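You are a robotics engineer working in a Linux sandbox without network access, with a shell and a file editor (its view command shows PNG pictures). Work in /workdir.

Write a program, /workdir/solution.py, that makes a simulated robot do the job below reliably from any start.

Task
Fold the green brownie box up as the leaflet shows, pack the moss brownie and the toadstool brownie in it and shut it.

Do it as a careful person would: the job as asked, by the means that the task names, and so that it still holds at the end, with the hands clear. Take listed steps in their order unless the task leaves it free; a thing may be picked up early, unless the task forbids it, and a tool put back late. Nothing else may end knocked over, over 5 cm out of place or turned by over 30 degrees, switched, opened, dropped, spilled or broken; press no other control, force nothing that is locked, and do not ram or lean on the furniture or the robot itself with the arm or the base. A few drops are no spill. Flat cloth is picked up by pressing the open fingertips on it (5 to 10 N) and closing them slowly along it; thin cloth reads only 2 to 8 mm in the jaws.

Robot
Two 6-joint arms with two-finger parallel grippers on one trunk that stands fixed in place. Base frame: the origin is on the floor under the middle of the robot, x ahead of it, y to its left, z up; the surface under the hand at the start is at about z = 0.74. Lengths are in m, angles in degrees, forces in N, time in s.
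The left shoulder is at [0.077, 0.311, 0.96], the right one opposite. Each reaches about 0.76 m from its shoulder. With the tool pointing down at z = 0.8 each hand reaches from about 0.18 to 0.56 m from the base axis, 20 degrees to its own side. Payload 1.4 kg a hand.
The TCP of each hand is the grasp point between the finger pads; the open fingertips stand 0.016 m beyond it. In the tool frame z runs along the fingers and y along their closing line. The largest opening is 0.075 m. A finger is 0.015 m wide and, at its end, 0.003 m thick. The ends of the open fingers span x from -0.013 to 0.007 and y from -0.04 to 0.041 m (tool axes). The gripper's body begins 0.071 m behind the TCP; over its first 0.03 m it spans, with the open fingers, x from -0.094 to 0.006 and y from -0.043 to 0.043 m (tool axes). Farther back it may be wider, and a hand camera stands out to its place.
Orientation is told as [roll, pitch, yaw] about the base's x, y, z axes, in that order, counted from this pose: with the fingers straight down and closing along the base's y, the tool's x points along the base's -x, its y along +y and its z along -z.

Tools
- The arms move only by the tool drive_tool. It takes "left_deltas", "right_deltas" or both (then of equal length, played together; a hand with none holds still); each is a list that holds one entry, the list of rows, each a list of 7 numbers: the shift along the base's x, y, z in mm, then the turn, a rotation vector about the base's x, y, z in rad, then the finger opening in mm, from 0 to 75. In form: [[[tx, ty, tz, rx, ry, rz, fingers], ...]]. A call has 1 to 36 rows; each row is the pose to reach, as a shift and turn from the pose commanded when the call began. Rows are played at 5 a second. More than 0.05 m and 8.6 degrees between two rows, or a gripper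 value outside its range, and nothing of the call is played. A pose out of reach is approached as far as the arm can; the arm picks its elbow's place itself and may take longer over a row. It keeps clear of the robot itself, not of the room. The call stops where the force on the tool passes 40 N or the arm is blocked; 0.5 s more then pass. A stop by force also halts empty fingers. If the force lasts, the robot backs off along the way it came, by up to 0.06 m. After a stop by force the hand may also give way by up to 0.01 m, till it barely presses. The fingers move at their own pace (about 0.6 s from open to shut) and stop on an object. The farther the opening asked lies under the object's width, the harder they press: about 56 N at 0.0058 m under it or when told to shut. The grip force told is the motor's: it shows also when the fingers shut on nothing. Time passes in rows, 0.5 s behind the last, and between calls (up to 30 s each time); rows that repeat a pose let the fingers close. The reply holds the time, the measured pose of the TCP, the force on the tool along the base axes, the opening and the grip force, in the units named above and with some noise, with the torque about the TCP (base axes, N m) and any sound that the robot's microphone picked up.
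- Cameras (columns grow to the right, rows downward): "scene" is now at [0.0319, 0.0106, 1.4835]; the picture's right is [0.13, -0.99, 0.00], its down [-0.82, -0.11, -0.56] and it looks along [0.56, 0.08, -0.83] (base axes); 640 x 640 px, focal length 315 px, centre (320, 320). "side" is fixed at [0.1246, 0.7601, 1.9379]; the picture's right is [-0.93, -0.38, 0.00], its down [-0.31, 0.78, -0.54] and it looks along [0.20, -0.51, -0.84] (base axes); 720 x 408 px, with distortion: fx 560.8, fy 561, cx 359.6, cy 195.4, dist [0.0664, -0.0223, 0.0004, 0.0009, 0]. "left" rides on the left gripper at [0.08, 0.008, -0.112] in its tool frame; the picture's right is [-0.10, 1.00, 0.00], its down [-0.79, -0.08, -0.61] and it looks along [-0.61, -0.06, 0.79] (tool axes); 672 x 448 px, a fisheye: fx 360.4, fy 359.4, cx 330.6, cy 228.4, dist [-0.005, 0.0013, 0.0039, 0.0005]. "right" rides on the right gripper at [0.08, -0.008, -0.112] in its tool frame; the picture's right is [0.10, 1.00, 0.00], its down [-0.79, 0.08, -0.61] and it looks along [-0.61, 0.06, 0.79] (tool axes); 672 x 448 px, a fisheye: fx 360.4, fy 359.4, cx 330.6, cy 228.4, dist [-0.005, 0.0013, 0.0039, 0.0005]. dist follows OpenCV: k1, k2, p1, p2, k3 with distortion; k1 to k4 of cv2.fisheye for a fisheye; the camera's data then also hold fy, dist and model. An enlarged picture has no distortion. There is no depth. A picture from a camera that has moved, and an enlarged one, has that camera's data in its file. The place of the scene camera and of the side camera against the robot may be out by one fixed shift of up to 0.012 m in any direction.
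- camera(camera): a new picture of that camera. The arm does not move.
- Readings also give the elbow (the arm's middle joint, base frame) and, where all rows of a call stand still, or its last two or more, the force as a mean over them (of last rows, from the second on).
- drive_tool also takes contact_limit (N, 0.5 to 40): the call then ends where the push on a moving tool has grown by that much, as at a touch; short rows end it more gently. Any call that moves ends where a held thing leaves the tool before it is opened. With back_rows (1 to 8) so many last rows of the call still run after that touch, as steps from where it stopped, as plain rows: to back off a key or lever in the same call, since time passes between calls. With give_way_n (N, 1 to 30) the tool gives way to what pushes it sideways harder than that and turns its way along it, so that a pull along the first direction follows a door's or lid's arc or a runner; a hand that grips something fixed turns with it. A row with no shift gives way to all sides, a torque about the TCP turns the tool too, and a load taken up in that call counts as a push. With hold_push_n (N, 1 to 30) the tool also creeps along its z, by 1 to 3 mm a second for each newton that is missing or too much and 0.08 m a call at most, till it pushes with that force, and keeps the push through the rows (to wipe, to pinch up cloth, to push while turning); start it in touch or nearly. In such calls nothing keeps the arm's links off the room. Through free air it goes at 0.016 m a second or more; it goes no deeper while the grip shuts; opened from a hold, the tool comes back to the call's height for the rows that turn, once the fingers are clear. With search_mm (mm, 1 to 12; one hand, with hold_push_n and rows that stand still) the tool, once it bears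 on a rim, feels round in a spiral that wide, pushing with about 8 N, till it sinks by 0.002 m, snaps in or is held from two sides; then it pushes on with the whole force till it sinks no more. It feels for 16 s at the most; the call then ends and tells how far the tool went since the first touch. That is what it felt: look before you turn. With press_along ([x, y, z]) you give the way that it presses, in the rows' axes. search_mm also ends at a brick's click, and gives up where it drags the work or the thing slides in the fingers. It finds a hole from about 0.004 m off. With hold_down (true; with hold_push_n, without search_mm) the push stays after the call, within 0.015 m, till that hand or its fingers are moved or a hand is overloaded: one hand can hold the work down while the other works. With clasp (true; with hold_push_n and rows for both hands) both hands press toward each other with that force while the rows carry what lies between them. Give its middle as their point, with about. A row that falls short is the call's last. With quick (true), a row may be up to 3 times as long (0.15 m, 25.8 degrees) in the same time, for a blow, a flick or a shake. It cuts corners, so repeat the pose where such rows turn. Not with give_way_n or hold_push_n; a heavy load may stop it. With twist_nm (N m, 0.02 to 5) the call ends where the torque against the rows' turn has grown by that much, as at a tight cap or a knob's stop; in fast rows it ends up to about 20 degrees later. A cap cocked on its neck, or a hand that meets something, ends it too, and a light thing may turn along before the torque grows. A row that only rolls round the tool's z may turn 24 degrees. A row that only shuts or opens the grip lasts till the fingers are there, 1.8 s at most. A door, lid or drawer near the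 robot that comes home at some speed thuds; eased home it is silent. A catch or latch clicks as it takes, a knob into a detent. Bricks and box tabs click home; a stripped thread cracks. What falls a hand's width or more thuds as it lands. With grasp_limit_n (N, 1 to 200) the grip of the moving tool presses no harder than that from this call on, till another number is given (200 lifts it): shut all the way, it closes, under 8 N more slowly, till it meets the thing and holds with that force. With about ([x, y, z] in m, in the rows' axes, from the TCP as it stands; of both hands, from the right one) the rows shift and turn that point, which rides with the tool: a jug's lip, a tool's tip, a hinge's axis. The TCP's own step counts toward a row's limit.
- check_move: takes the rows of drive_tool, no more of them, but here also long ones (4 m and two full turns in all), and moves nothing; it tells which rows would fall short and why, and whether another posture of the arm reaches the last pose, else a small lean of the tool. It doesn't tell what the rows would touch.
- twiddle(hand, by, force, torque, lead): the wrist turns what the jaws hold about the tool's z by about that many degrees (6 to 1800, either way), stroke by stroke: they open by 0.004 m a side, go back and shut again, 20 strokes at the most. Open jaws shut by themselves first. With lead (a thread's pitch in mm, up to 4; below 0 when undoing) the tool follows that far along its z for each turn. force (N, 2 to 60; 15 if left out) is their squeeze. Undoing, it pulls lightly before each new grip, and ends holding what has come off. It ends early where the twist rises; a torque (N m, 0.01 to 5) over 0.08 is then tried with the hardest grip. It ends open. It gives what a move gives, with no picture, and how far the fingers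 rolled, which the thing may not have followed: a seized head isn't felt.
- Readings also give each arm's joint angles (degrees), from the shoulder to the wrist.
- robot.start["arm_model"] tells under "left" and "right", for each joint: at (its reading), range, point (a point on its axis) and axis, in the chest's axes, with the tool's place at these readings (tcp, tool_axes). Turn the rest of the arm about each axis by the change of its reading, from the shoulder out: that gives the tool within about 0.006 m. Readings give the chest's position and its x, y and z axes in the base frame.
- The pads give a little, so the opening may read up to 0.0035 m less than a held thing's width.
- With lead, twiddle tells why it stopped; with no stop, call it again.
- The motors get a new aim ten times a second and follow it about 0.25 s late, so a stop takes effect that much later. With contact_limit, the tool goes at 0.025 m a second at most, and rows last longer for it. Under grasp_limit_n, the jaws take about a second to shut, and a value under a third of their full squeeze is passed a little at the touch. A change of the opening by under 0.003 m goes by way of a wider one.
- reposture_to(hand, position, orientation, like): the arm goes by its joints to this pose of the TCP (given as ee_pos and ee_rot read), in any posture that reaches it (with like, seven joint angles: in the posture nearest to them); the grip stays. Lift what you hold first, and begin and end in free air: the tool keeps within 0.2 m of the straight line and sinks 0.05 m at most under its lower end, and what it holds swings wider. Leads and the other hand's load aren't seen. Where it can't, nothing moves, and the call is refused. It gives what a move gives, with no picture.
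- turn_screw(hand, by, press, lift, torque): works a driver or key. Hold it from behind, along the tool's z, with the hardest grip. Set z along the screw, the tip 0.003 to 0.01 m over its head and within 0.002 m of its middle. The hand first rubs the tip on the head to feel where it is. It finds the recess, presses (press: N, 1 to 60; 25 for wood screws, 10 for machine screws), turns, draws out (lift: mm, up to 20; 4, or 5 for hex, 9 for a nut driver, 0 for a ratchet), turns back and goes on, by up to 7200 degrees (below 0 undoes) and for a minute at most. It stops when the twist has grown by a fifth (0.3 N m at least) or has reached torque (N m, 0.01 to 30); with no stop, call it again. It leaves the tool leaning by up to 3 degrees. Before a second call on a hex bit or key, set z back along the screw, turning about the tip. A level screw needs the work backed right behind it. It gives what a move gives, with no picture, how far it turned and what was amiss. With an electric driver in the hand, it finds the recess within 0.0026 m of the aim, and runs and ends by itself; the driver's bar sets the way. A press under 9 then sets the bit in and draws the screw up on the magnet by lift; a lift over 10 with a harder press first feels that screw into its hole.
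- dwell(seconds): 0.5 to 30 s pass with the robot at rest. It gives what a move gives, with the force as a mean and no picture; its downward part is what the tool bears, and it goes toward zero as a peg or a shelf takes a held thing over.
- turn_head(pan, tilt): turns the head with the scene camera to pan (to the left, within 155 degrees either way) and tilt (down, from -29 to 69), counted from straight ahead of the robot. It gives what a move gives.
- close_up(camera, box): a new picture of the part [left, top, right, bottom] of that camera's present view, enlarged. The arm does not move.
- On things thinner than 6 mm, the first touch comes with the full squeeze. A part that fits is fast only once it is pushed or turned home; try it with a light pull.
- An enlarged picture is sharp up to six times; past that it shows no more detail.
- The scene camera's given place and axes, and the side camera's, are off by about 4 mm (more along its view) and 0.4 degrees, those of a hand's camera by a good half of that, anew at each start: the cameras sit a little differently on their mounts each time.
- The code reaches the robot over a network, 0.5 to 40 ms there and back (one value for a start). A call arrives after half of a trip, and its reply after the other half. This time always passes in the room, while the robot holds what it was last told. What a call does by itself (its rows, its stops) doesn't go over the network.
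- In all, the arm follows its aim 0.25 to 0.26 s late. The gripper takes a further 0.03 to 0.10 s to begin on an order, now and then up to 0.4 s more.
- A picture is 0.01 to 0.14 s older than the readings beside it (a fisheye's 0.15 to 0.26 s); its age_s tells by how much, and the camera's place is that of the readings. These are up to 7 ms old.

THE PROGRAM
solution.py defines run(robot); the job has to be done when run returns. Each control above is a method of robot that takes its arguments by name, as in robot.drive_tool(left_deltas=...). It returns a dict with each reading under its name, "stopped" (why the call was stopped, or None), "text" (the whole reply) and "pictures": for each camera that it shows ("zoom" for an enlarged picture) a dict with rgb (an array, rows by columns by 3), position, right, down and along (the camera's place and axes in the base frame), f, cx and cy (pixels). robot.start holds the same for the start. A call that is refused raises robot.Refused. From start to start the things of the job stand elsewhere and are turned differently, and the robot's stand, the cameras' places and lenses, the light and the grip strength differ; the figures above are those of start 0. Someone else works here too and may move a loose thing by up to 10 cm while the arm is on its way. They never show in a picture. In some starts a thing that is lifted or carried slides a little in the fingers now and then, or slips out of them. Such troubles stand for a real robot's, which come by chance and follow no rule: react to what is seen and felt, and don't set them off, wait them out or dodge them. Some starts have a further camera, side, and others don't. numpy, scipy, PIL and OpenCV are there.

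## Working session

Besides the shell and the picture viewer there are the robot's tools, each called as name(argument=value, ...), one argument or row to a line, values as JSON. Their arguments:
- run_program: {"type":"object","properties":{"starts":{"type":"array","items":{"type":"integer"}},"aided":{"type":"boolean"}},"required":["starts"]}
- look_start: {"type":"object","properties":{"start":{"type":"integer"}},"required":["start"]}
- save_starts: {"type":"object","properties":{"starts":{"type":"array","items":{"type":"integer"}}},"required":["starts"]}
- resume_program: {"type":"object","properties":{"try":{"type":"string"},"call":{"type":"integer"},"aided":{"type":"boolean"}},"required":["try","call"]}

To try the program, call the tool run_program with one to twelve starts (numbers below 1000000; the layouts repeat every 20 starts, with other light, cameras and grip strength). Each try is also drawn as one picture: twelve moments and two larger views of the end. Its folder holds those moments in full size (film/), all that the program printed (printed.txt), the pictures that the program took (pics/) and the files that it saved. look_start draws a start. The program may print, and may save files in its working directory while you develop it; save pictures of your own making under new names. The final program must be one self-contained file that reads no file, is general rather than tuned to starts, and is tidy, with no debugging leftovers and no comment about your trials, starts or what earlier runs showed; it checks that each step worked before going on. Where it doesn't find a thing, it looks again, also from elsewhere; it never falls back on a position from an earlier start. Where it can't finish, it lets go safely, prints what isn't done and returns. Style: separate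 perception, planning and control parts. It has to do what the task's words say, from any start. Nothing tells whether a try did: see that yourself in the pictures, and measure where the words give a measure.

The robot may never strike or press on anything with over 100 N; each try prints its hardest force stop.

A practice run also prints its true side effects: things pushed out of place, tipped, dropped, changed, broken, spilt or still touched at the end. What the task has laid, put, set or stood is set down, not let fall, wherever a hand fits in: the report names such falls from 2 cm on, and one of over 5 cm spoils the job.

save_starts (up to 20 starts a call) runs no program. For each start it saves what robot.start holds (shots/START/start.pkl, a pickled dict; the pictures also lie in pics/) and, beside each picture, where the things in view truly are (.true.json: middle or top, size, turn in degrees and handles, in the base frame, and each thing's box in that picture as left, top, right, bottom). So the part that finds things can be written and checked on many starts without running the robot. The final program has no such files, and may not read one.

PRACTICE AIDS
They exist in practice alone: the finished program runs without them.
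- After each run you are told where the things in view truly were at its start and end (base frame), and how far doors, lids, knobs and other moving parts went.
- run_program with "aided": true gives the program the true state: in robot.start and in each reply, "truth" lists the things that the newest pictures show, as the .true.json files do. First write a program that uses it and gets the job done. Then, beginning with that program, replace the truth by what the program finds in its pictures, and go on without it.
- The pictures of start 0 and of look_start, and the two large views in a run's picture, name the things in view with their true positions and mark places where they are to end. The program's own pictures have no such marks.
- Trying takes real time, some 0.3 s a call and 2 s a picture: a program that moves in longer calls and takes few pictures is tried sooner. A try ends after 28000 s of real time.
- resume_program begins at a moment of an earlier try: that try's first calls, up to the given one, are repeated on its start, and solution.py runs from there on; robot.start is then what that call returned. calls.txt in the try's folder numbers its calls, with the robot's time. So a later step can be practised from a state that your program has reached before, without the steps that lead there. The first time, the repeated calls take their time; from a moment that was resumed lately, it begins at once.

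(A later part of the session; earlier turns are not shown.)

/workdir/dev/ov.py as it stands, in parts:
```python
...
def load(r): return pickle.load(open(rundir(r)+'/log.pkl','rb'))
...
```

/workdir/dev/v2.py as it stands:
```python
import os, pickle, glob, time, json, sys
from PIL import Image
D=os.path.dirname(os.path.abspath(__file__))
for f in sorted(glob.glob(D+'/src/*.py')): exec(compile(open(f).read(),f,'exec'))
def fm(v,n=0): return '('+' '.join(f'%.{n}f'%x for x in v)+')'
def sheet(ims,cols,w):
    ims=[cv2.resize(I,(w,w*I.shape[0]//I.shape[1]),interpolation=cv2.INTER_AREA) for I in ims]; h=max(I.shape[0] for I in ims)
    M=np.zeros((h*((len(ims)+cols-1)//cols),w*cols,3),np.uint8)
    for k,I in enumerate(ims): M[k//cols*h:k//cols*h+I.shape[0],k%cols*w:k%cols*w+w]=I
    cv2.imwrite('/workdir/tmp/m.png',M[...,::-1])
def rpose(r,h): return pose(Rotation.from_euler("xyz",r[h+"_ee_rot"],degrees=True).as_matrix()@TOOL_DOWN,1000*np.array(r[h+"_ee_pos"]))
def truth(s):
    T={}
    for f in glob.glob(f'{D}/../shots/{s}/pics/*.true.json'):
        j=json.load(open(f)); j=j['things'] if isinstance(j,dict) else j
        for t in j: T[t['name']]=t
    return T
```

```bash
cd /workdir; cat dev/t16.py; python3 dev/t16.py 054_start120 054_start134 054_start107 054_start118 054_start102 054_start109 2>&1 | cut -c1-400 | head -80
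```

```text
from ov import *
for r in sys.argv[1:]:
    L=load(r); o=r+' '
    for n,name,k,rep,wh in L['calls']:
        if 'carry' in wh and name=='drive_tool' and 'left_deltas' in k:
            g=rep['left_finger_gap']*1000
            if k.get('grasp_limit_n'): o+='\n   %d lim%d'%(n,k['grasp_limit_n'])
            if g<60: o+=' [g%.1f G%.1f Fz%.0f z%.0f]'%(g,rep['left_grip_force'],rep['left_contact_force'][2],rep['left_ee_pos'][2]*1000)
    print(o)
054_start120 
   341 lim8 [g41.4 G0.0 Fz1 z765]
   342 lim8 [g48.3 G0.0 Fz2 z763]
   368 lim8 [g41.4 G1.3 Fz2 z768]
   394 lim8 [g41.1 G0.4 Fz2 z768]
   420 lim8 [g41.1 G0.6 Fz2 z766]
   446 lim8 [g41.1 G0.7 Fz4 z767]
   471 lim8 [g41.1 G1.2 Fz3 z767]
   496 lim8 [g41.1 G1.6 Fz0 z769]
   497 lim8 [g41.1 G0.9 Fz3 z768]
   524 lim8 [g41.1 G0.5 Fz4 z763]
054_start134 
   407 lim8 [g36.8 G28.5 Fz3 z769] [g41.0 G0.9 Fz0 z770]
   433 lim8 [g40.5 G1.6 Fz3 z772]
   460 lim8 [g41.3 G1.2 Fz3 z771]
   485 lim8 [g41.3 G1.4 Fz3 z772]
   510 lim8 [g41.3 G1.2 Fz3 z772]
   535 lim8 [g41.3 G0.8 Fz4 z771]
054_start107 
   351 lim8 [g40.9 G5.7 Fz4 z771] [g42.0 G5.8 Fz-0 z772]
   379 lim8 [g42.0 G15.2 Fz5 z771] [g43.7 G0.0 Fz-0 z772]
   407 lim8 [g43.7 G0.0 Fz0 z770]
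   408 lim8 [g41.6 G4.5 Fz4 z770] [g41.6 G4.7 Fz2 z858] [g41.6 G4.4 Fz2 z792] [g41.6 G4.5 Fz-1 z792] [g41.6 G4.7 Fz-0 z791] [g41.6 G4.5 Fz2 z771] [g55.6 G0.1 Fz2 z771] [g55.6 G0.1 Fz-4 z844]
   438 lim8 [g40.9 G6.6 Fz1 z770] [g43.7 G1.3 Fz-1 z770]
   464 lim8 [g41.3 G8.0 Fz2 z769] [g43.7 G0.0 Fz0 z769]
   492 lim8 [g39.2 G7.7 Fz3 z771] [g44.1 G0.0 Fz1 z772]
   518 lim8 [g40.9 G3.7 Fz3 z772] [g41.3 G4.1 Fz-1 z772]
   546 lim8 [g44.4 G0.3 Fz-1 z771]
   547 lim8 [g39.9 G5.0 Fz4 z770] [g41.6 G3.3 Fz-4 z874] [g41.6 G3.0 Fz1 z796] [g41.6 G3.4 Fz-0 z801] [g41.6 G3.7 Fz-4 z804] [g41.6 G2.7 Fz4 z773] [g56.3 G0.0 Fz1 z774] [g56.3 G0.1 Fz-4 z847]
054_start118 
   339 lim8 [g44.2 G0.1 Fz-0 z765]
   340 lim8 [g41.9 G3.2 Fz3 z764] [g41.9 G3.8 Fz2 z847] [g41.9 G3.8 Fz1 z784] [g41.9 G4.5 Fz-2 z783] [g41.9 G4.1 Fz-4 z781] [g41.9 G4.4 Fz2 z766] [g55.9 G0.0 Fz2 z766] [g55.9 G0.1 Fz-4 z853]
   371 lim8 [g40.9 G5.2 Fz3 z768] [g43.9 G0.0 Fz-0 z768]
   399 lim8 [g42.3 G4.6 Fz-0 z771]
   400 lim8 [g40.5 G5.3 Fz4 z771] [g41.4 G4.4 Fz2 z852] [g41.4 G4.6 Fz2 z791] [g41.6 G3.7 Fz4 z774] [g55.4 G0.1 Fz3 z772] [g55.7 G0.2 Fz-3 z842]
054_start102 
   320 lim8 [g43.6 G0.1 Fz0 z770]
   321 lim8 [g41.6 G5.9 Fz4 z770] [g41.6 G5.1 Fz-3 z873] [g41.6 G5.3 Fz2 z801] [g41.6 G5.8 Fz3 z776] [g56.4 G0.1 Fz-0 z777] [g56.4 G0.0 Fz-4 z838]
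   348 lim8 [g43.6 G0.1 Fz0 z771]
   349 lim8 [g41.3 G5.4 Fz4 z770] [g41.3 G5.5 Fz2 z860] [g41.3 G5.5 Fz1 z792] [g41.3 G5.3 Fz1 z791] [g41.3 G5.0 Fz3 z772] [g56.1 G0.1 Fz0 z772] [g56.1 G0.1 Fz-4 z842]
054_start109 
   390 lim8 [g43.7 G0.7 Fz0 z772]
   391 lim8 [g41.4 G5.4 Fz1 z772] [g41.4 G4.8 Fz2 z860] [g41.4 G4.7 Fz2 z793] [g41.4 G5.1 Fz2 z771] [g55.5 G0.1 Fz3 z770] [g55.5 G0.0 Fz-3 z841]
   420 lim8 [g43.7 G0.1 Fz0 z772]
   421 lim8 [g41.6 G4.9 Fz3 z771] [g41.6 G5.2 Fz3 z855] [g41.6 G5.0 Fz1 z790] [g41.6 G5.1 Fz-2 z791] [g41.6 G5.3 Fz-3 z792] [g41.6 G5.1 Fz2 z772] [g55.5 G0.0 Fz4 z772] [g55.7 G0.1 Fz-4 z849]
```

```bash
cd /workdir; grep -E '==|=>|!!|heard|stopped| NO |OTHER' runs/054_start120/log.txt | tail -50 | cut -c1-220
```

```text
127 188s == fold the near side up
153 235s =>  ns=96 nfe=-45 nbe=-43 fs=96 ffe=-43 fbe=-43
153 235s == fold the near front ear in
174 282s =>  ns=92 nfe=90 nbe=-43 fs=96 ffe=-44 fbe=-43
174 282s == fold the far front ear in
186 312s =>  ns=92 nfe=90 nbe=-43 fs=91 ffe=90 fbe=-43
186 312s == fold the far back ear in
198 343s =>  ns=92 nfe=90 nbe=-44 fs=90 ffe=89 fbe=89
198 343s == fold the near back ear in
210 374s =>  ns=92 nfe=90 nbe=91 fs=90 ffe=89 fbe=89
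210 374s == roll the front wall over
230 411s   stopped stopped in row 20 (left hand): the held thing left the tool; the commanded pose is now the measured one
232 414s   stopped stopped in row 5 (left hand): the held thing left the tool; the commanded pose is now the measured one
237 419s   stopped stopped in row 5 (left hand): the held thing left the tool; the commanded pose is now the measured one
241 424s =>  F=90 T=88 I=65 ns=91 nfe=90 nbe=91 fs=90 ffe=90 fbe=89
241 424s == click its tabs home
252 441s   heard click, click
258 447s =>  F=90 T=81 I=98 ns=91 nfe=90 nbe=90 fs=91 ffe=90 fbe=89
258 447s == fold the far wing up
284 507s =>  F=90 T=80 I=98 B=41 ns=91 nfe=90 nbe=90 fs=91 fw=91 ffe=90 fbe=89
284 507s == fold the near wing up
304 548s =>  F=90 T=79 I=98 B=40 ns=91 nw=95 nfe=90 nbe=90 fs=91 fw=91 ffe=90 fbe=89
304 548s == fold the flap up
323 580s =>  F=90 T=79 I=98 B=37 f=55 ns=91 nw=95 nfe=90 nbe=90 fs=91 fw=92 ffe=90 fbe=89
323 580s == pack the moss brownie
341 605s   stopped stopped in row 3 (left hand): the held thing left the tool; the commanded pose is now the measured one
342 606s !! <run_path>.Stumble: the jaws missed the moss brownie ['pack:1666', 'carry:1696']
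354 620s =>  F=90 T=83 I=104 B=37 f=55 ns=91 nw=95 nfe=90 nbe=90 fs=91 fw=92 ffe=90 fbe=89
354 620s == pack the moss brownie
368 640s !! <run_path>.Stumble: the jaws missed the moss brownie ['pack:1666', 'carry:1696']
380 654s =>  F=90 T=83 I=103 B=36 f=55 ns=91 nw=95 nfe=90 nbe=90 fs=91 fw=92 ffe=90 fbe=89
380 654s == pack the moss brownie
394 671s !! <run_path>.Stumble: the jaws missed the moss brownie ['pack:1666', 'carry:1696']
406 685s =>  F=90 T=84 I=102 B=36 f=55 ns=91 nw=95 nfe=90 nbe=90 fs=91 fw=92 ffe=90 fbe=89
406 685s == pack the moss brownie
420 702s !! <run_path>.Stumble: the jaws missed the moss brownie ['pack:1666', 'carry:1696']
432 716s =>  F=90 T=84 I=102 B=36 f=54 ns=91 nw=95 nfe=90 nbe=90 fs=91 fw=92 ffe=90 fbe=89
432 716s == pack the moss brownie
446 733s !! <run_path>.Stumble: the jaws missed the moss brownie ['pack:1666', 'carry:1696']
458 747s =>  F=90 T=85 I=101 B=36 f=54 ns=91 nw=95 nfe=90 nbe=91 fs=91 fw=92 ffe=90 fbe=89
458 747s == pack the moss brownie
471 763s !! <run_path>.Stumble: the jaws missed the moss brownie ['pack:1666', 'carry:1696']
483 777s =>  F=90 T=85 I=101 B=36 f=54 ns=91 nw=95 nfe=90 nbe=91 fs=91 fw=92 ffe=90 fbe=89
483 777s == pack the moss brownie
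496 793s   stopped stopped in row 3 (left hand): the held thing left the tool; the commanded pose is now the measured one
497 793s !! <run_path>.Stumble: the jaws missed the moss brownie ['pack:1666', 'carry:1696']
509 807s =>  F=90 T=85 I=101 B=36 f=54 ns=91 nw=95 nfe=90 nbe=91 fs=91 fw=92 ffe=90 fbe=89
509 807s == pack the moss brownie
524 825s !! <run_path>.Stumble: the jaws missed the moss brownie ['pack:1666', 'carry:1696']
536 839s =>  F=90 T=85 I=101 B=36 f=54 ns=91 nw=95 nfe=90 nbe=91 fs=91 fw=92 ffe=90 fbe=89
```

```bash
cd /workdir; ls runs | tr '\n' ' ' | cut -c1-3000; echo; python3 dev/t16.py $(ls runs | grep -E '^05[1-3]_') 2>&1 | cut -c1-230 | head -90
```

```text
002_start5 003_start5 004_start2 005_start2 006_start2 007_start13 008_start13 009_start13 010_start13 011_start13 012_start13 013_start13 014_start10 015_start13 016_start2 017_start2 018_start2 019_start2 020_start2 021_start2 022_start2 023_start2 024_start2 025_start2 026_start2 027_start0 027_start4 027_start6 027_start9 028_start2 029_start2 030_start2 031_start2 032_start2 033_start2 034_start13 034_start19 035_start13 035_start19 036_start19 037_start19 038_start13 038_start19 039_start13 040_start13 041_start13 042_start13 043_start13 044_start13 045_start13 046_start13 047_start22 047_start33 047_start44 048_start1 048_start13 048_start6 049_start13 050_start1 050_start13 050_start3 050_start6 051_start1 051_start13 051_start16 051_start3 051_start6 051_start8 052_start0 052_start1 052_start12 052_start16 052_start3 052_start4 052_start6 052_start7 052_start9 053_start102 053_start103 053_start105 053_start107 053_start109 053_start110 053_start111 053_start114 053_start115 053_start117 053_start118 053_start119 054_start102 054_start105 054_start107 054_start109 054_start111 054_start117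 054_start118 054_start119 054_start120 054_start121 054_start126 054_start134 

051_start1 
051_start13 
   452 lim7 [g43.2 G13.3 Fz4 z770] [g40.8 G6.6 Fz2 z841] [g40.8 G7.0 Fz2 z787] [g40.8 G6.7 Fz-0 z786] [g40.8 G6.8 Fz-2 z783] [g40.8 G6.7 Fz4 z770] [g55.6 G0.1 Fz3 z768] [g55.6 G0.1 Fz-4 z854]
   483 lim7 [g42.0 G5.2 Fz2 z766] [g42.0 G4.4 Fz2 z836] [g42.0 G4.4 Fz2 z786] [g42.0 G4.7 Fz-3 z787] [g42.0 G4.4 Fz-4 z786] [g42.0 G4.7 Fz1 z769] [g56.0 G0.1 Fz3 z769] [g56.0 G0.2 Fz-4 z855]
051_start16 
051_start3 
051_start6 
051_start8 
   488 lim7 [g40.0 G6.1 Fz5 z772] [g40.0 G6.3 Fz2 z845] [g40.0 G6.5 Fz1 z792] [g40.0 G6.1 Fz-1 z787] [g40.0 G6.8 Fz-2 z785] [g40.0 G6.6 Fz2 z772] [g56.0 G0.0 Fz3 z771] [g56.0 G0.1 Fz-4 z855]
   520 lim7 [g40.4 G8.6 Fz4 z771] [g40.0 G6.6 Fz1 z844] [g40.0 G6.8 Fz2 z794] [g40.0 G6.8 Fz-1 z794] [g40.0 G6.3 Fz-1 z794] [g40.0 G6.9 Fz4 z770] [g56.2 G0.0 Fz-1 z771] [g56.2 G0.2 Fz-4 z850]
052_start0 
   339 lim7 [g40.8 G12.0 Fz3 z769] [g39.9 G7.8 Fz2 z840] [g39.9 G7.2 Fz1 z788] [g39.9 G7.0 Fz-1 z794] [g39.9 G7.0 Fz-1 z791] [g39.9 G7.5 Fz2 z769] [g56.0 G0.7 Fz4 z769] [g55.9 G0.0 Fz-5 z837]
   371 lim7 [g41.2 G5.1 Fz2 z761] [g41.3 G5.8 Fz0 z820] [g41.3 G5.4 Fz1 z789] [g41.3 G5.6 Fz3 z765] [g56.2 G0.1 Fz3 z766] [g56.3 G0.0 Fz-5 z833]
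052_start1 
   438 lim7 [g40.7 G8.0 Fz4 z774] [g40.3 G6.9 Fz1 z845] [g40.3 G6.6 Fz0 z793] [g40.3 G6.7 Fz-2 z790] [g40.3 G6.8 Fz-3 z790] [g40.3 G6.5 Fz3 z774] [g56.5 G0.0 Fz2 z774] [g56.5 G0.0 Fz-4 z842]
   470 lim7 [g40.3 G7.3 Fz4 z774] [g40.3 G6.8 Fz2 z842] [g40.3 G6.4 Fz3 z798] [g40.3 G6.6 Fz4 z776] [g56.2 G0.0 Fz3 z775] [g56.2 G0.1 Fz-4 z847]
052_start12 
   358 lim7 [g39.7 G7.9 Fz3 z777] [g39.5 G7.1 Fz2 z847] [g39.5 G7.8 Fz2 z796] [g39.5 G7.0 Fz-1 z793] [g39.5 G7.6 Fz-2 z788] [g39.5 G7.3 Fz3 z779] [g56.5 G0.1 Fz2 z776] [g56.5 G0.0 Fz-4 z851]
   389 lim7 [g41.8 G4.7 Fz3 z775] [g41.8 G5.0 Fz2 z844] [g41.8 G5.4 Fz2 z804] [g41.8 G4.3 Fz-0 z797] [g41.8 G4.6 Fz0 z798] [g41.8 G5.1 Fz4 z772] [g55.7 G0.0 Fz4 z771] [g55.8 G0.1 Fz-4 z850]
052_start16 
   350 lim7 [g40.0 G8.8 Fz4 z768] [g39.8 G7.6 Fz-0 z838] [g39.8 G7.2 Fz1 z790] [g39.8 G7.7 Fz-3 z791] [g39.8 G7.7 Fz-3 z791] [g39.8 G7.6 Fz2 z771] [g55.9 G0.2 Fz3 z771] [g55.9 G0.1 Fz-4 z850]
   380 lim7 [g42.0 G4.9 Fz4 z772] [g37.9 G7.6 Fz2 z847] [g37.9 G8.3 Fz2 z791] [g37.9 G8.2 Fz-0 z792] [g37.9 G7.9 Fz-0 z796] [g37.9 G7.6 Fz4 z775] [g56.0 G0.1 Fz0 z776] [g56.0 G0.0 Fz-5 z845]
052_start3 
052_start4 
   390 lim7 [g40.3 G7.9 Fz4 z775] [g40.0 G6.6 Fz2 z844] [g40.0 G6.8 Fz2 z795] [g40.0 G6.5 Fz-1 z789] [g40.0 G6.7 Fz-2 z789] [g40.0 G7.1 Fz3 z772] [g56.2 G0.1 Fz2 z771] [g56.2 G0.1 Fz-3 z854]
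   420 lim7 [g42.5 G13.5 Fz4 z776] [g39.6 G5.2 Fz1 z849] [g29.9 G0.1 Fz0 z871]
052_start6 
   363 lim7 [g42.1 G12.9 Fz5 z769] [g39.8 G7.5 Fz1 z838] [g39.8 G7.0 Fz2 z791] [g39.8 G7.4 Fz-1 z791] [g39.8 G7.0 Fz-1 z792] [g39.8 G7.4 Fz2 z770] [g55.8 G0.2 Fz4 z770] [g55.8 G0.0 Fz-4 z852]
   395 lim7 [g42.1 G4.6 Fz3 z768] [g42.1 G4.4 Fz1 z831] [g42.1 G4.4 Fz1 z790] [g42.1 G4.2 Fz-2 z786] [g42.1 G4.2 Fz-2 z786] [g42.1 G4.2 Fz2 z768] [g56.0 G0.1 Fz3 z767] [g56.2 G0.0 Fz-4 z848]
052_start7 
052_start9 
053_start102 
053_start103 
   344 lim10 [g40.8 G6.7 Fz4 z771] [g40.8 G6.4 Fz2 z866] [g40.8 G6.2 Fz2 z786] [g40.8 G6.5 Fz-3 z784] [g40.8 G6.6 Fz-3 z784] [g40.8 G6.4 Fz4 z770] [g55.6 G0.2 Fz3 z766] [g55.6 G0.0 Fz-4 z857]
   376 lim10 [g40.0 G6.5 Fz4 z768] [g40.0 G6.3 Fz-2 z849] [g40.0 G6.4 Fz3 z787] [g39.2 G6.1 Fz-3 z791] [g39.2 G6.4 Fz-2 z790] [g39.2 G6.7 Fz4 z773] [g56.0 G0.1 Fz-0 z774] [g56.0 G0.0 Fz-1 z871]
053_start105 
   322 lim10 [g41.7 G6.6 Fz4 z776] [g36.9 G7.1 Fz-0 z863] [g36.9 G7.5 Fz2 z795] [g36.9 G7.3 Fz-2 z795] [g36.9 G6.6 Fz-2 z790] [g36.9 G7.2 Fz4 z779] [g55.9 G0.3 Fz-0 z780] [g55.9 G0.1 Fz-4 z858]
   353 lim10 [g40.5 G8.5 Fz4 z773] [g39.9 G5.9 Fz-0 z863] [g39.9 G6.4 Fz2 z793] [g39.9 G6.2 Fz-2 z794] [g39.9 G6.4 Fz-3 z794] [g40.1 G6.7 Fz4 z772] [g56.1 G0.1 Fz3 z772] [g56.1 G0.0 Fz-5 z857]
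053_start107 
053_start109 
   389 lim10 [g41.2 G6.0 Fz4 z773] [g38.6 G7.9 Fz2 z870] [g38.6 G8.2 Fz1 z788] [g38.6 G7.9 Fz-1 z785] [g38.6 G8.2 Fz-2 z785] [g38.6 G8.2 Fz5 z770] [g55.7 G0.4 Fz3 z770] [g55.7 G0.0 Fz-4 z852]
   419 lim10 [g42.2 G4.5 Fz3 z770] [g40.3 G6.7 Fz0 z854] [g38.4 G7.9 Fz-1 z777] [g38.4 G8.2 Fz-4 z778] [g38.4 G8.2 Fz-3 z782] [g38.4 G9.3 Fz-0 z773] [g56.4 G0.2 Fz-1 z770] [g56.4 G0.0 Fz-1 z849]
053_start110 
   329 lim10 [g40.8 G6.7 Fz3 z772] [g40.8 G6.2 Fz1 z863] [g40.8 G6.1 Fz1 z790] [g40.8 G6.0 Fz0 z790] [g40.8 G6.1 Fz-1 z786] [g40.8 G7.2 Fz2 z770] [g55.8 G0.5 Fz3 z770] [g55.8 G0.1 Fz-4 z843]
   360 lim10 [g40.8 G8.7 Fz3 z772] [g40.5 G6.5 Fz1 z858] [g40.5 G6.2 Fz2 z793] [g40.5 G6.7 Fz-1 z794] [g40.5 G7.2 Fz3 z774] [g56.4 G0.0 Fz2 z773] [g56.4 G0.1 Fz-4 z846]
053_start111 
   346 lim10 [g39.9 G6.9 Fz4 z773] [g39.9 G7.1 Fz1 z862] [g39.9 G7.1 Fz-1 z794] [g39.9 G6.7 Fz1 z782] [g55.9 G0.1 Fz0 z782] [g55.9 G0.1 Fz-4 z853]
   375 lim10 [g40.5 G7.8 Fz5 z773] [g39.9 G6.6 Fz2 z876]
   405 lim10 [g37.8 G7.7 Fz4 z771] [g37.8 G7.8 Fz-2 z854] [g37.8 G7.4 Fz1 z797] [g37.8 G7.8 Fz-1 z792] [g37.8 G7.3 Fz-1 z792] [g37.8 G7.3 Fz4 z772] [g55.9 G0.0 Fz-0 z772] [g55.9 G0.0 Fz-0 z843]
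053_start114 
   314 lim10 [g40.7 G7.3 Fz4 z772] [g40.7 G6.3 Fz1 z862] [g40.7 G6.5 Fz2 z794] [g40.9 G6.8 Fz4 z771] [g55.8 G0.0 Fz1 z772] [g55.6 G0.1 Fz-4 z841]
   420 lim10 [g38.2 G7.7 Fz3 z770] [g38.2 G7.6 Fz-0 z864] [g38.2 G7.5 Fz2 z805] [g38.2 G7.3 Fz0 z795] [g38.2 G7.7 Fz0 z795] [g38.2 G7.0 Fz3 z773] [g56.2 G0.0 Fz2 z773] [g56.2 G0.1 Fz-3 z842]
053_start115 
   559 lim10 [g40.3 G12.2 Fz1 z770] [g38.4 G6.6 Fz2 z864] [g38.4 G6.3 Fz2 z786] [g38.4 G6.2 Fz-2 z791] [g38.4 G6.2 Fz0 z791] [g38.4 G6.3 Fz3 z771] [g56.2 G0.1 Fz4 z769] [g56.2 G0.1 Fz-3 z834]
   590 lim10 [g41.4 G5.9 Fz3 z771] [g39.5 G7.8 Fz3 z872] [g39.5 G8.0 Fz1 z791] [g39.5 G7.0 Fz3 z772] [g55.9 G0.1 Fz3 z772] [g55.9 G0.1 Fz-4 z833]
053_start117 
   389 lim10 [g38.8 G10.9 Fz-1 z768] [g38.4 G7.3 Fz1 z849] [g38.4 G8.4 Fz1 z797] [g38.4 G8.1 Fz1 z797] [g38.4 G7.7 Fz1 z796] [g38.4 G8.2 Fz3 z768] [g56.4 G0.1 Fz2 z767] [g56.4 G0.0 Fz-4 z837]
   420 lim10 [g41.2 G5.4 Fz2 z774] [g38.4 G6.4 Fz-1 z856] [g38.4 G6.9 Fz2 z791] [g38.4 G6.1 Fz-4 z791] [g38.4 G7.2 Fz-5 z795] [g38.4 G7.1 Fz4 z773] [g56.2 G0.1 Fz4 z773] [g56.4 G0.1 Fz-4 z852]
053_start118 
053_start119 
   315 lim10 [g41.5 G8.3 Fz2 z765] [g37.8 G7.5 Fz1 z860] [g37.8 G6.7 Fz2 z770] [g37.8 G7.1 Fz-3 z770] [g37.8 G6.7 Fz-4 z791] [g37.9 G7.2 Fz5 z764] [g55.9 G0.4 Fz3 z762] [g55.9 G0.0 Fz-3 z845]
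   347 lim10 [g38.5 G7.1 Fz4 z765] [g38.5 G6.6 Fz-2 z862] [g38.5 G6.5 Fz2 z784] [g38.5 G6.7 Fz-2 z780] [g38.5 G6.3 Fz-6 z780] [g38.5 G7.0 Fz2 z766] [g55.4 G0.0 Fz3 z766] [g55.4 G0.1 Fz-4 z847]
```

```bash
cd /workdir; python3 - <<'E'
import json
d=json.load(open('shots/0/pics/000_scene.true.json')) if __import__('os').path.exists('shots/0/pics/000_scene.true.json') else None
import glob
print(glob.glob('shots/0/*'),glob.glob('shots/0/pics/*'))
for t in (d if isinstance(d,list) else d.get('things',d)):
    if 'bake' in str(t) or 'brownie' in str(t): print(str(t)[:500])
E
ls runs/054_start120 runs/054_start120/film; cat runs/054_start120/printed.txt | tail -20
```

```text
['shots/0/start.pkl', 'shots/0/pics'] ['shots/0/pics/000_scene.png', 'shots/0/pics/000_left.json', 'shots/0/pics/000_left.png', 'shots/0/pics/000_side.true.json', 'shots/0/pics/000_scene.json', 'shots/0/pics/000_scene.true.json', 'shots/0/pics/000_right.true.json', 'shots/0/pics/000_right.png', 'shots/0/pics/000_left.true.json', 'shots/0/pics/000_side.json', 'shots/0/pics/000_right.json', 'shots/0/pics/000_side.png']
{'name': 'green brownie box', 'centre': [0.409, -0.101, 0.741], 'size': [0.143, 0.143, 0.003], 'yaw': 162.0, 'tilt': 0, 'foot_top_z': [0.74, 0.743], 'box': [344, 333, 415, 400]}
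{'name': 'moss brownie', 'centre': [0.554, 0.136, 0.758], 'size': [0.05, 0.085, 0.02], 'yaw': -113.0, 'tilt': 0, 'foot_top_z': [0.748, 0.768], 'box': [284, 291, 315, 321]}
{'name': 'green brownie box inside', 'top': [0.409, -0.103, 0.743], 'size': [0.116, 0.106], 'yaw': 162.0}
{'name': 'toadstool brownie', 'centre': [0.664, 0.089, 0.758], 'size': [0.05, 0.085, 0.02], 'yaw': -113.0, 'tilt': 0, 'foot_top_z': [0.748, 0.768], 'box': [307, 265, 335, 293]}
{'name': 'green brownie box back wall', 'centre': [0.377, -0.199, 0.741], 'moves': 'turns', 'axis': [-0.95, 0.32, 0.0], 'pivot': [0.387, -0.169, 0.741], 'now': -0.0, 'shut_open': [90.0, 0.0], 'box': [398, 353, 438, 411]}
{'name': 'green brownie box right back ear', 'centre': [0.281, -0.161, 0.741], 'handles': [[0.278, -0.184, 0.741]], 'moves': 'turns', 'axis': [-0.95, 0.32, 0.0], 'pivot': [0.289, -0.133, 0.741], 'now': 0.0, 'shut_open': [90.0, 0.0], 'box': [388, 400, 420, 430]}
{'name': 'green brownie box right side', 'centre': [0.312, -0.068, 0.741], 'moves': 'turns', 'axis': [0.32, 0.95, 0.0], 'pivot': [0.342, -0.078, 0.741], 'now': -0.0, 'shut_open': [90.0, 0.0], 'box': [334, 376, 396, 423]}
{'name': 'green brownie box lid', 'centre': [0.346, -0.292, 0.741], 'moves': 'turns', 'axis': [-0.95, 0.32, 0.0], 'pivot': [0.367, -0.229, 0.741], 'now': -0.0, 'shut_open': [90.0, 0.0], 'box': [424, 364, 491, 436]}
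{'name': 'green brownie box right lid wing', 'centre': [0.259, -0.267, 0.741], 'handles': [[0.231, -0.274, 0.741]], 'moves': 'turns', 'axis': [0.32, 0.95, 0.0], 'pivot': [0.282, -0.271, 0.741], 'now': 0.0, 'shut_open': [90.0, 0.0], 'box': [425, 411, 477, 452]}
{'name': 'green brownie box left back ear', 'centre': [0.476, -0.226, 0.741], 'handles': [[0.457, -0.244, 0.741]], 'moves': 'turns', 'axis': [-0.95, 0.32, 0.0], 'pivot': [0.486, -0.199, 0.741], 'now': 0.0, 'shut_open': [90.0, 0.0], 'box': [414, 335, 441, 361]}
{'name': 'green brownie box left side', 'centre': [0.507, -0.134, 0.741], 'moves': 'turns', 'axis': [-0.32, -0.95, 0.0], 'pivot': [0.477, -0.124, 0.741], 'now': -0.0, 'shut_open': [90.0, 0.0], 'box': [366, 316, 421, 352]}
{'name': 'green brownie box left lid wing', 'centre': [0.43, -0.324, 0.741], 'handles': [[0.448, -0.347, 0.741]], 'moves': 'turns', 'axis': [-0.32, -0.95, 0.0], 'pivot': [0.409, -0.313, 0.741], 'now': 0.0, 'shut_open': [90.0, 0.0], 'box': [441, 357, 488, 384]}
runs/054_start120:
calls.txt
film
film.png
log.pkl
log.txt
pics
printed.txt
solution.py

runs/054_start120/film:
00_0s.png
01_29s.png
02_71s.png
03_110s.png
04_158s.png
05_226s.png
06_329s.png
07_460s.png
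08_624s.png
09_660s.png
10_753s.png
11_851s.png
Trying to pack the moss brownie: the jaws missed the moss brownie
Trying to pack the moss brownie: the jaws missed the moss brownie
Trying to pack the moss brownie: the jaws missed the moss brownie
Trying to pack the moss brownie: the jaws missed the moss brownie
Trying to pack the moss brownie: the jaws missed the moss brownie
Trying to pack the moss brownie: the jaws missed the moss brownie
Trying to pack the moss brownie: the jaws missed the moss brownie
Trying to pack the moss brownie: the jaws missed the moss brownie
Not done: pack the moss brownie; pack the toadstool brownie; tuck the lid in; press the lid shut.
```

```bash
cd /workdir; cat dev/debug.py; cat dev/ov.py; cat dev/calls.py
```

```text
# ---- development only ----
import pickle, base64, traceback, sys, time, copy
def fm(v,n=0): return '('+' '.join(f'%.{n}f'%x for x in v)+')'
def ab(n): return {'near wing':'nw','far wing':'fw','front wall':'F','wall top':'T','inner wall':'I','back wall':'B'}.get(n) or ''.join(w[0] for w in n.split())
class Spy:
    def __init__(s,robot,n): s.r=robot; s.start=robot.start; s.n=n; s.Refused=robot.Refused; s.truth=[]; s.tn=-1; s.calls=[]; s.t=0
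    def __getattr__(s,name):
        def f(**k):
            r=getattr(s.r,name)(**k); s.n+=1; s.t=r.get('clock',s.t)
            if 'heard' in r: log('  heard',r['heard'])
            if r.get('stopped'): log('  stopped',r['stopped'][:150])
            t=r.get('truth')
            if t and r.get('pictures'): s.truth=t['things'] if isinstance(t,dict) else t; s.tn=s.n
            s.calls.append((s.n,name,k,{a:b for a,b in r.items() if a not in('pictures','truth','text')},where()))
            return r
        return f
def where():
    f=sys._getframe(); o=[]
    while f:
        if isinstance(f.f_locals.get('self'),Job) and f.f_code.co_name not in('run','attempt','move','<lambda>'): o.append('%s:%d'%(f.f_code.co_name,f.f_lineno))
        f=f.f_back
    return '>'.join(o[::-1])
def log(*a): LOG.write('%d %ds '%(SPY.n,SPY.t)+' '.join(map(str,a))+'\n'); LOG.flush()
def true_state():
    B,ang,oth=None,{},{}
    for t in SPY.truth:
        if t['name']=='green brownie box':
            R=turn(Z,t['yaw']-180)@turn(X,-t['tilt']); B=pose(R,np.array(t['centre'])*1000-R[:,2]*1.5)
        elif t['name'].startswith('green') and 'now' in t:
            n=t['name'][18:].replace('left','far').replace('right','near').replace('lid w','w').replace('lid f','f')
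            if n in CREASES: ang[n]=t['now']
        elif t['name'].endswith(' brownie'): oth[t['name']]=t
    return B,ang,oth
_absorb=Belief.absorb
TRIALS=[]
def absorb(s,view,loaded):
    before=copy.deepcopy((s.x,s.P,s.base)); a0=s.angles; b0=s.base; t=time.process_time(); fit=_absorb(s,view,loaded); t=time.process_time()-t
    B,ang,_=view.truth; a=s.angles; sd=np.sqrt(np.diag(s.P)); sa=dict(zip(CREASES,sd[s.PARTS['creases']]))
    e='' if B is None else 'err%s%+.1f t%.0f/%.0f'%(fm((s.base-B)[:3,3]),(bearing(s.base[:3,0])-bearing(B[:3,0])+180)%360-180,np.degrees(np.arccos(min(1,s.base[2,2]))),np.degrees(np.arccos(B[2,2])))
    ch=' '.join('%s=%.0f~%.0f%s'%(ab(n),a[n],sa[n],'/%.0f'%ang[n] if n in ang else '') for n in CREASES if (abs(a[n]-a0[n])>1.5 or abs(a[n]-ang.get(n,a[n]))>2.5 or sa[n]>3.5) and not (n in('wall top','inner wall') and a['wall top']+a['inner wall']>174))
    line=(' #%d'%view.n,view.camera[0].upper(),'ok' if fit.convincing() else 'NO','%d*%.2f'%(len(fit.found),fit.found.mean() if len(fit.found) else 0),'%s%.0f'%(fm(s.base[:2,3]),bearing(s.base[:3,0])),'mv%.0f'%apart(b0,s.base)[0],e,ch)
    TRIALS.append((s,fit,line,dict(n=view.n,camera=view.camera,args=view.args,pic={k:v for k,v in view.picture.items() if k!='rgb'},before=before,after=copy.deepcopy((s.x,s.P,s.base)),loaded=loaded,truth=view.truth,ok=fit.convincing(),where=where(),cpu=t)))
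    return fit
Belief.absorb=absorb
_likeliest=Eyes._likeliest
def likeliest(s,rivals,views):
    TRIALS.clear(); w,fits=_likeliest(s,rivals,views); sc={}
    for b,fit,line,rec in TRIALS:
        sc[id(b)]=sc.get(id(b),0)+fit.merit
        if b is w: log(*line); VIEWS.append(rec)
    if len(sc)>1: log('  rivals',' '.join(('[%.0f]' if k==id(w) else '%.0f')%v for k,v in sc.items()),'' if next(iter(sc))==id(w) else 'OTHER')
    return w,fits
Eyes._likeliest=likeliest
_view=Eyes._view
def view_(s,camera,picture,tint=None):
    v=_view(s,camera,picture,tint); v.n=SPY.n; v.truth=true_state(); v.args=({h:s.arms.read(h) for h in HANDS},{h:s.arms.gap(h) for h in HANDS},tint)
    ALL[v.n]=dict(camera=camera,args=v.args,pic={k:x for k,x in picture.items() if k!='rgb'},truth=v.truth,things=SPY.truth,x=s.belief.x.copy(),base=s.belief.base); return v
Eyes._view=view_
_look=Eyes.look
def look(s,*c,**k):
    log('look',where(),' '.join('%s g%.0f F%s'%(h[0],s.arms.gap(h),fm(s.arms.force(h))) for h in HANDS if s.arms.loaded(h) or s.arms.opening[h]==0)); return _look(s,*c,**k)
Eyes.look=look
_sf=Belief.sight_fingertips
def sf(s,view,gap):
    o=_sf(s,view,gap); log('  mount',view.camera,o,fm(s.x[s.PARTS[view.camera][6:]],1)); return o
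Belief.sight_fingertips=sf
_mb=Eyes.measure_brownie
def mb(s,view,name,*a,**k):
    T=_mb(s,view,name,*a,**k); t=view.truth[2].get(name)
    log(' #%d'%view.n,name,None if T is None else fm(T[:3,3])+'%.0f'%(bearing(T[:3,0])%180),'true',t and fm(np.array(t['centre'])*1000-[0,0,10])+'%.0f t%d'%(t['yaw']%180,t['tilt'])); return T
Eyes.measure_brownie=mb
_jaws=Arms.jaws
def jaws(s,hand,gap,limit=None,rows=3):
    g0=s.gap(hand); g=_jaws(s,hand,gap,limit,rows); log('  jaws',hand,'%.1f->%.1f (%.0f,%s)'%(g0,g,gap,limit)); return g
Arms.jaws=jaws
def dump(): pickle.dump(dict(views=VIEWS,states=STATES,calls=SPY.calls,all=ALL),open('log.pkl','wb'))
class Halt(BaseException): pass
_attempt=Job.attempt
def attempt(s,name,step,creases):
    if any(u in name for u in UNTIL) or SPY.t-T0>CAP: raise Halt
    v=s.eyes.overview
    STATES[SPY.n]=copy.deepcopy(dict(n=SPY.n,name=name,belief=s.belief.__dict__,arms={k:x for k,x in s.arms.__dict__.items() if k not in('robot','belief','reading')},job={k:x for k,x in s.__dict__.items() if k not in('belief','arms','eyes')},eyes={k:x for k,x in s.eyes.__dict__.items() if k not in('belief','arms','overview')},overview=v and (v.frame,v.tint,{k:x for k,x in v.picture.items() if k!='rgb'})))
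    log('==',name); _attempt(s,name,step,creases); dump()
    log('=> ',' '.join('%s=%.0f'%(ab(n),a) for n,a in s.belief.angles.items() if abs(a)>2))
Job.attempt=attempt
_recover=Job.recover
def recover(s,*a):
    global TROUBLES
    log('!!',''.join(traceback.format_exception_only(*sys.exc_info()[:2])).strip()[:200],[f.name+':%d'%f.lineno for f in traceback.extract_tb(sys.exc_info()[2])][1:4]); TROUBLES+=1
    if TROUBLES>MAXT: raise Halt
    return _recover(s,*a)
Job.recover=recover
def run(robot):
    global LOG,SPY,VIEWS,STATES,ALL,TROUBLES,T0
    T0=robot.start.get("clock",0)
    st=pickle.loads(base64.b64decode(STATE)) if STATE else None
    LOG=open('log.txt','w'); SPY=Spy(robot,st['n'] if st else 0); VIEWS=[]; STATES={}; ALL={}; TROUBLES=0
    job=Job(SPY)
    if st:
        job.belief.__dict__.update(st['belief']); job.arms.__dict__.update(st['arms']); job.__dict__.update(st['job']); job.eyes.__dict__.update(st['eyes'])
        if st['overview']:
            v=job.eyes.overview=View.__new__(View); v.frame,v.tint,v.picture=st['overview']; v.green=np.zeros((640,640)); v.camera='scene'; v.tool=None
    try: job.run()
    except Halt: print('halted')
    except Exception: log(traceback.format_exc()); print(traceback.format_exc()[-600:])
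    log('end', 'left',fm(job.belief.joint_errors('left'),1),'right',fm(job.belief.joint_errors('right'),1)); dump()
# ov.py RUN n1,n2,.. [cols] [width] [raw]: logged views with the fitted borders (yellow found, red not), guess in blue
from v2 import *
def rundir(r): return sorted(glob.glob(f'{D}/../runs/{r}*'))[0]
def load(r): return pickle.load(open(rundir(r)+'/log.pkl','rb'))
def getview(r,L,n):
    a=L['all'][n]; fs=sorted(glob.glob(f'{rundir(r)}/pics/*.png'),key=lambda x:int(os.path.basename(x).split('_')[0])); f=fs[sorted(L['all']).index(n)-len(L['all'])]
    return View(a['camera'],{**a['pic'],'rgb':np.array(Image.open(f).convert('RGB'))},*a['args'])
def belief_of(s):
    b=Belief(); b.x,b.P,b.base=s[0].copy(),s[1].copy(),s[2].copy(); return b
def frames_of(b,v): return np.array(list(panel_poses(inv(b.camera(v))@b.base,b.angles).values()))
def overlay(v,after=None,before=None,text=''):
    I=v.picture['rgb'].astype(float); I=255*np.clip(I/np.percentile(I,99),0,1)**.8
    if after is not None: I[v.clear==0]*=[.8,.8,1]
    I=np.uint8(I).copy(); slope=np.float32(np.dstack(np.gradient(v.green)[::-1]))
    if before is not None:
        for p in green_borders(v,before)[2]: cv2.circle(I,tuple(np.int32(p.round())),1,(0,80,255),-1)
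    if after is not None:
        pn,pt,px,n=green_borders(v,after)
        if len(px):
            o=np.arange(-2,3)-.7; ok=(-(sample(slope,px[:,None]+o[:,None]*n[:,None])*n[:,None]).sum(2)).sum(1)>.3
            for p,k in zip(px,ok): cv2.circle(I,tuple(np.int32(p.round())),2,(255,255,0) if k else (255,0,0),-1)
    cv2.putText(I,text,(4,22),0,.7,(255,0,255),2); return I
if __name__=='__main__':
    r=sys.argv[1]; L=load(r); ims=[]; A=sys.argv[3:]+[None]*3
    for n in map(int,sys.argv[2].split(',')):
        v=getview(r,L,n); w=[w for w in L['views'] if w['n']==n]
        ims.append(overlay(v,frames_of(belief_of(w[0]['after']),v),frames_of(belief_of(w[0]['before']),v),str(n)) if w and not A[2] else overlay(v,text=str(n)))
    sheet(ims,int(A[0] or 3),int(A[1] or 500))
# calls.py RUN a b: per call the true tip in the card frame (by the belief at the next view), aim lead, gap, force
from ov import *
r=sys.argv[1]; L=load(r); a,b=int(sys.argv[2]),int(sys.argv[3])
for n,name,k,rep,wh in L['calls']:
    if not a<=n<=b or name in('camera','close_up'): continue
    w=[w for w in L['views'] if w['n']<=n] or L['views'][:1]; B=belief_of(w[-1]['after']); o=''
    for h in HANDS:
        if h+'_deltas' in k:
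            T=inv(B.base)@tool_pose(h,inverse_kinematics(h,rpose(rep,h))+B.joint_errors(h))
            o+=' %s[%d] tip%s z%s y%s g%.1f F%s M%s'%(h[0],len(k[h+'_deltas'][0]),fm(apply(T,TIP),1),fm(T[:3,2],2),fm(T[:3,1],2),rep[h+'_finger_gap']*1000,fm(B.base[:3,:3].T@rep[h+'_contact_force']),fm(B.base[:3,:3].T@rep[h+'_moment'],2))
    print(n,wh.split('>')[0].split(':')[-1],name[:5],o,rep.get('heard',''),(rep.get('stopped') or '')[:60])
```

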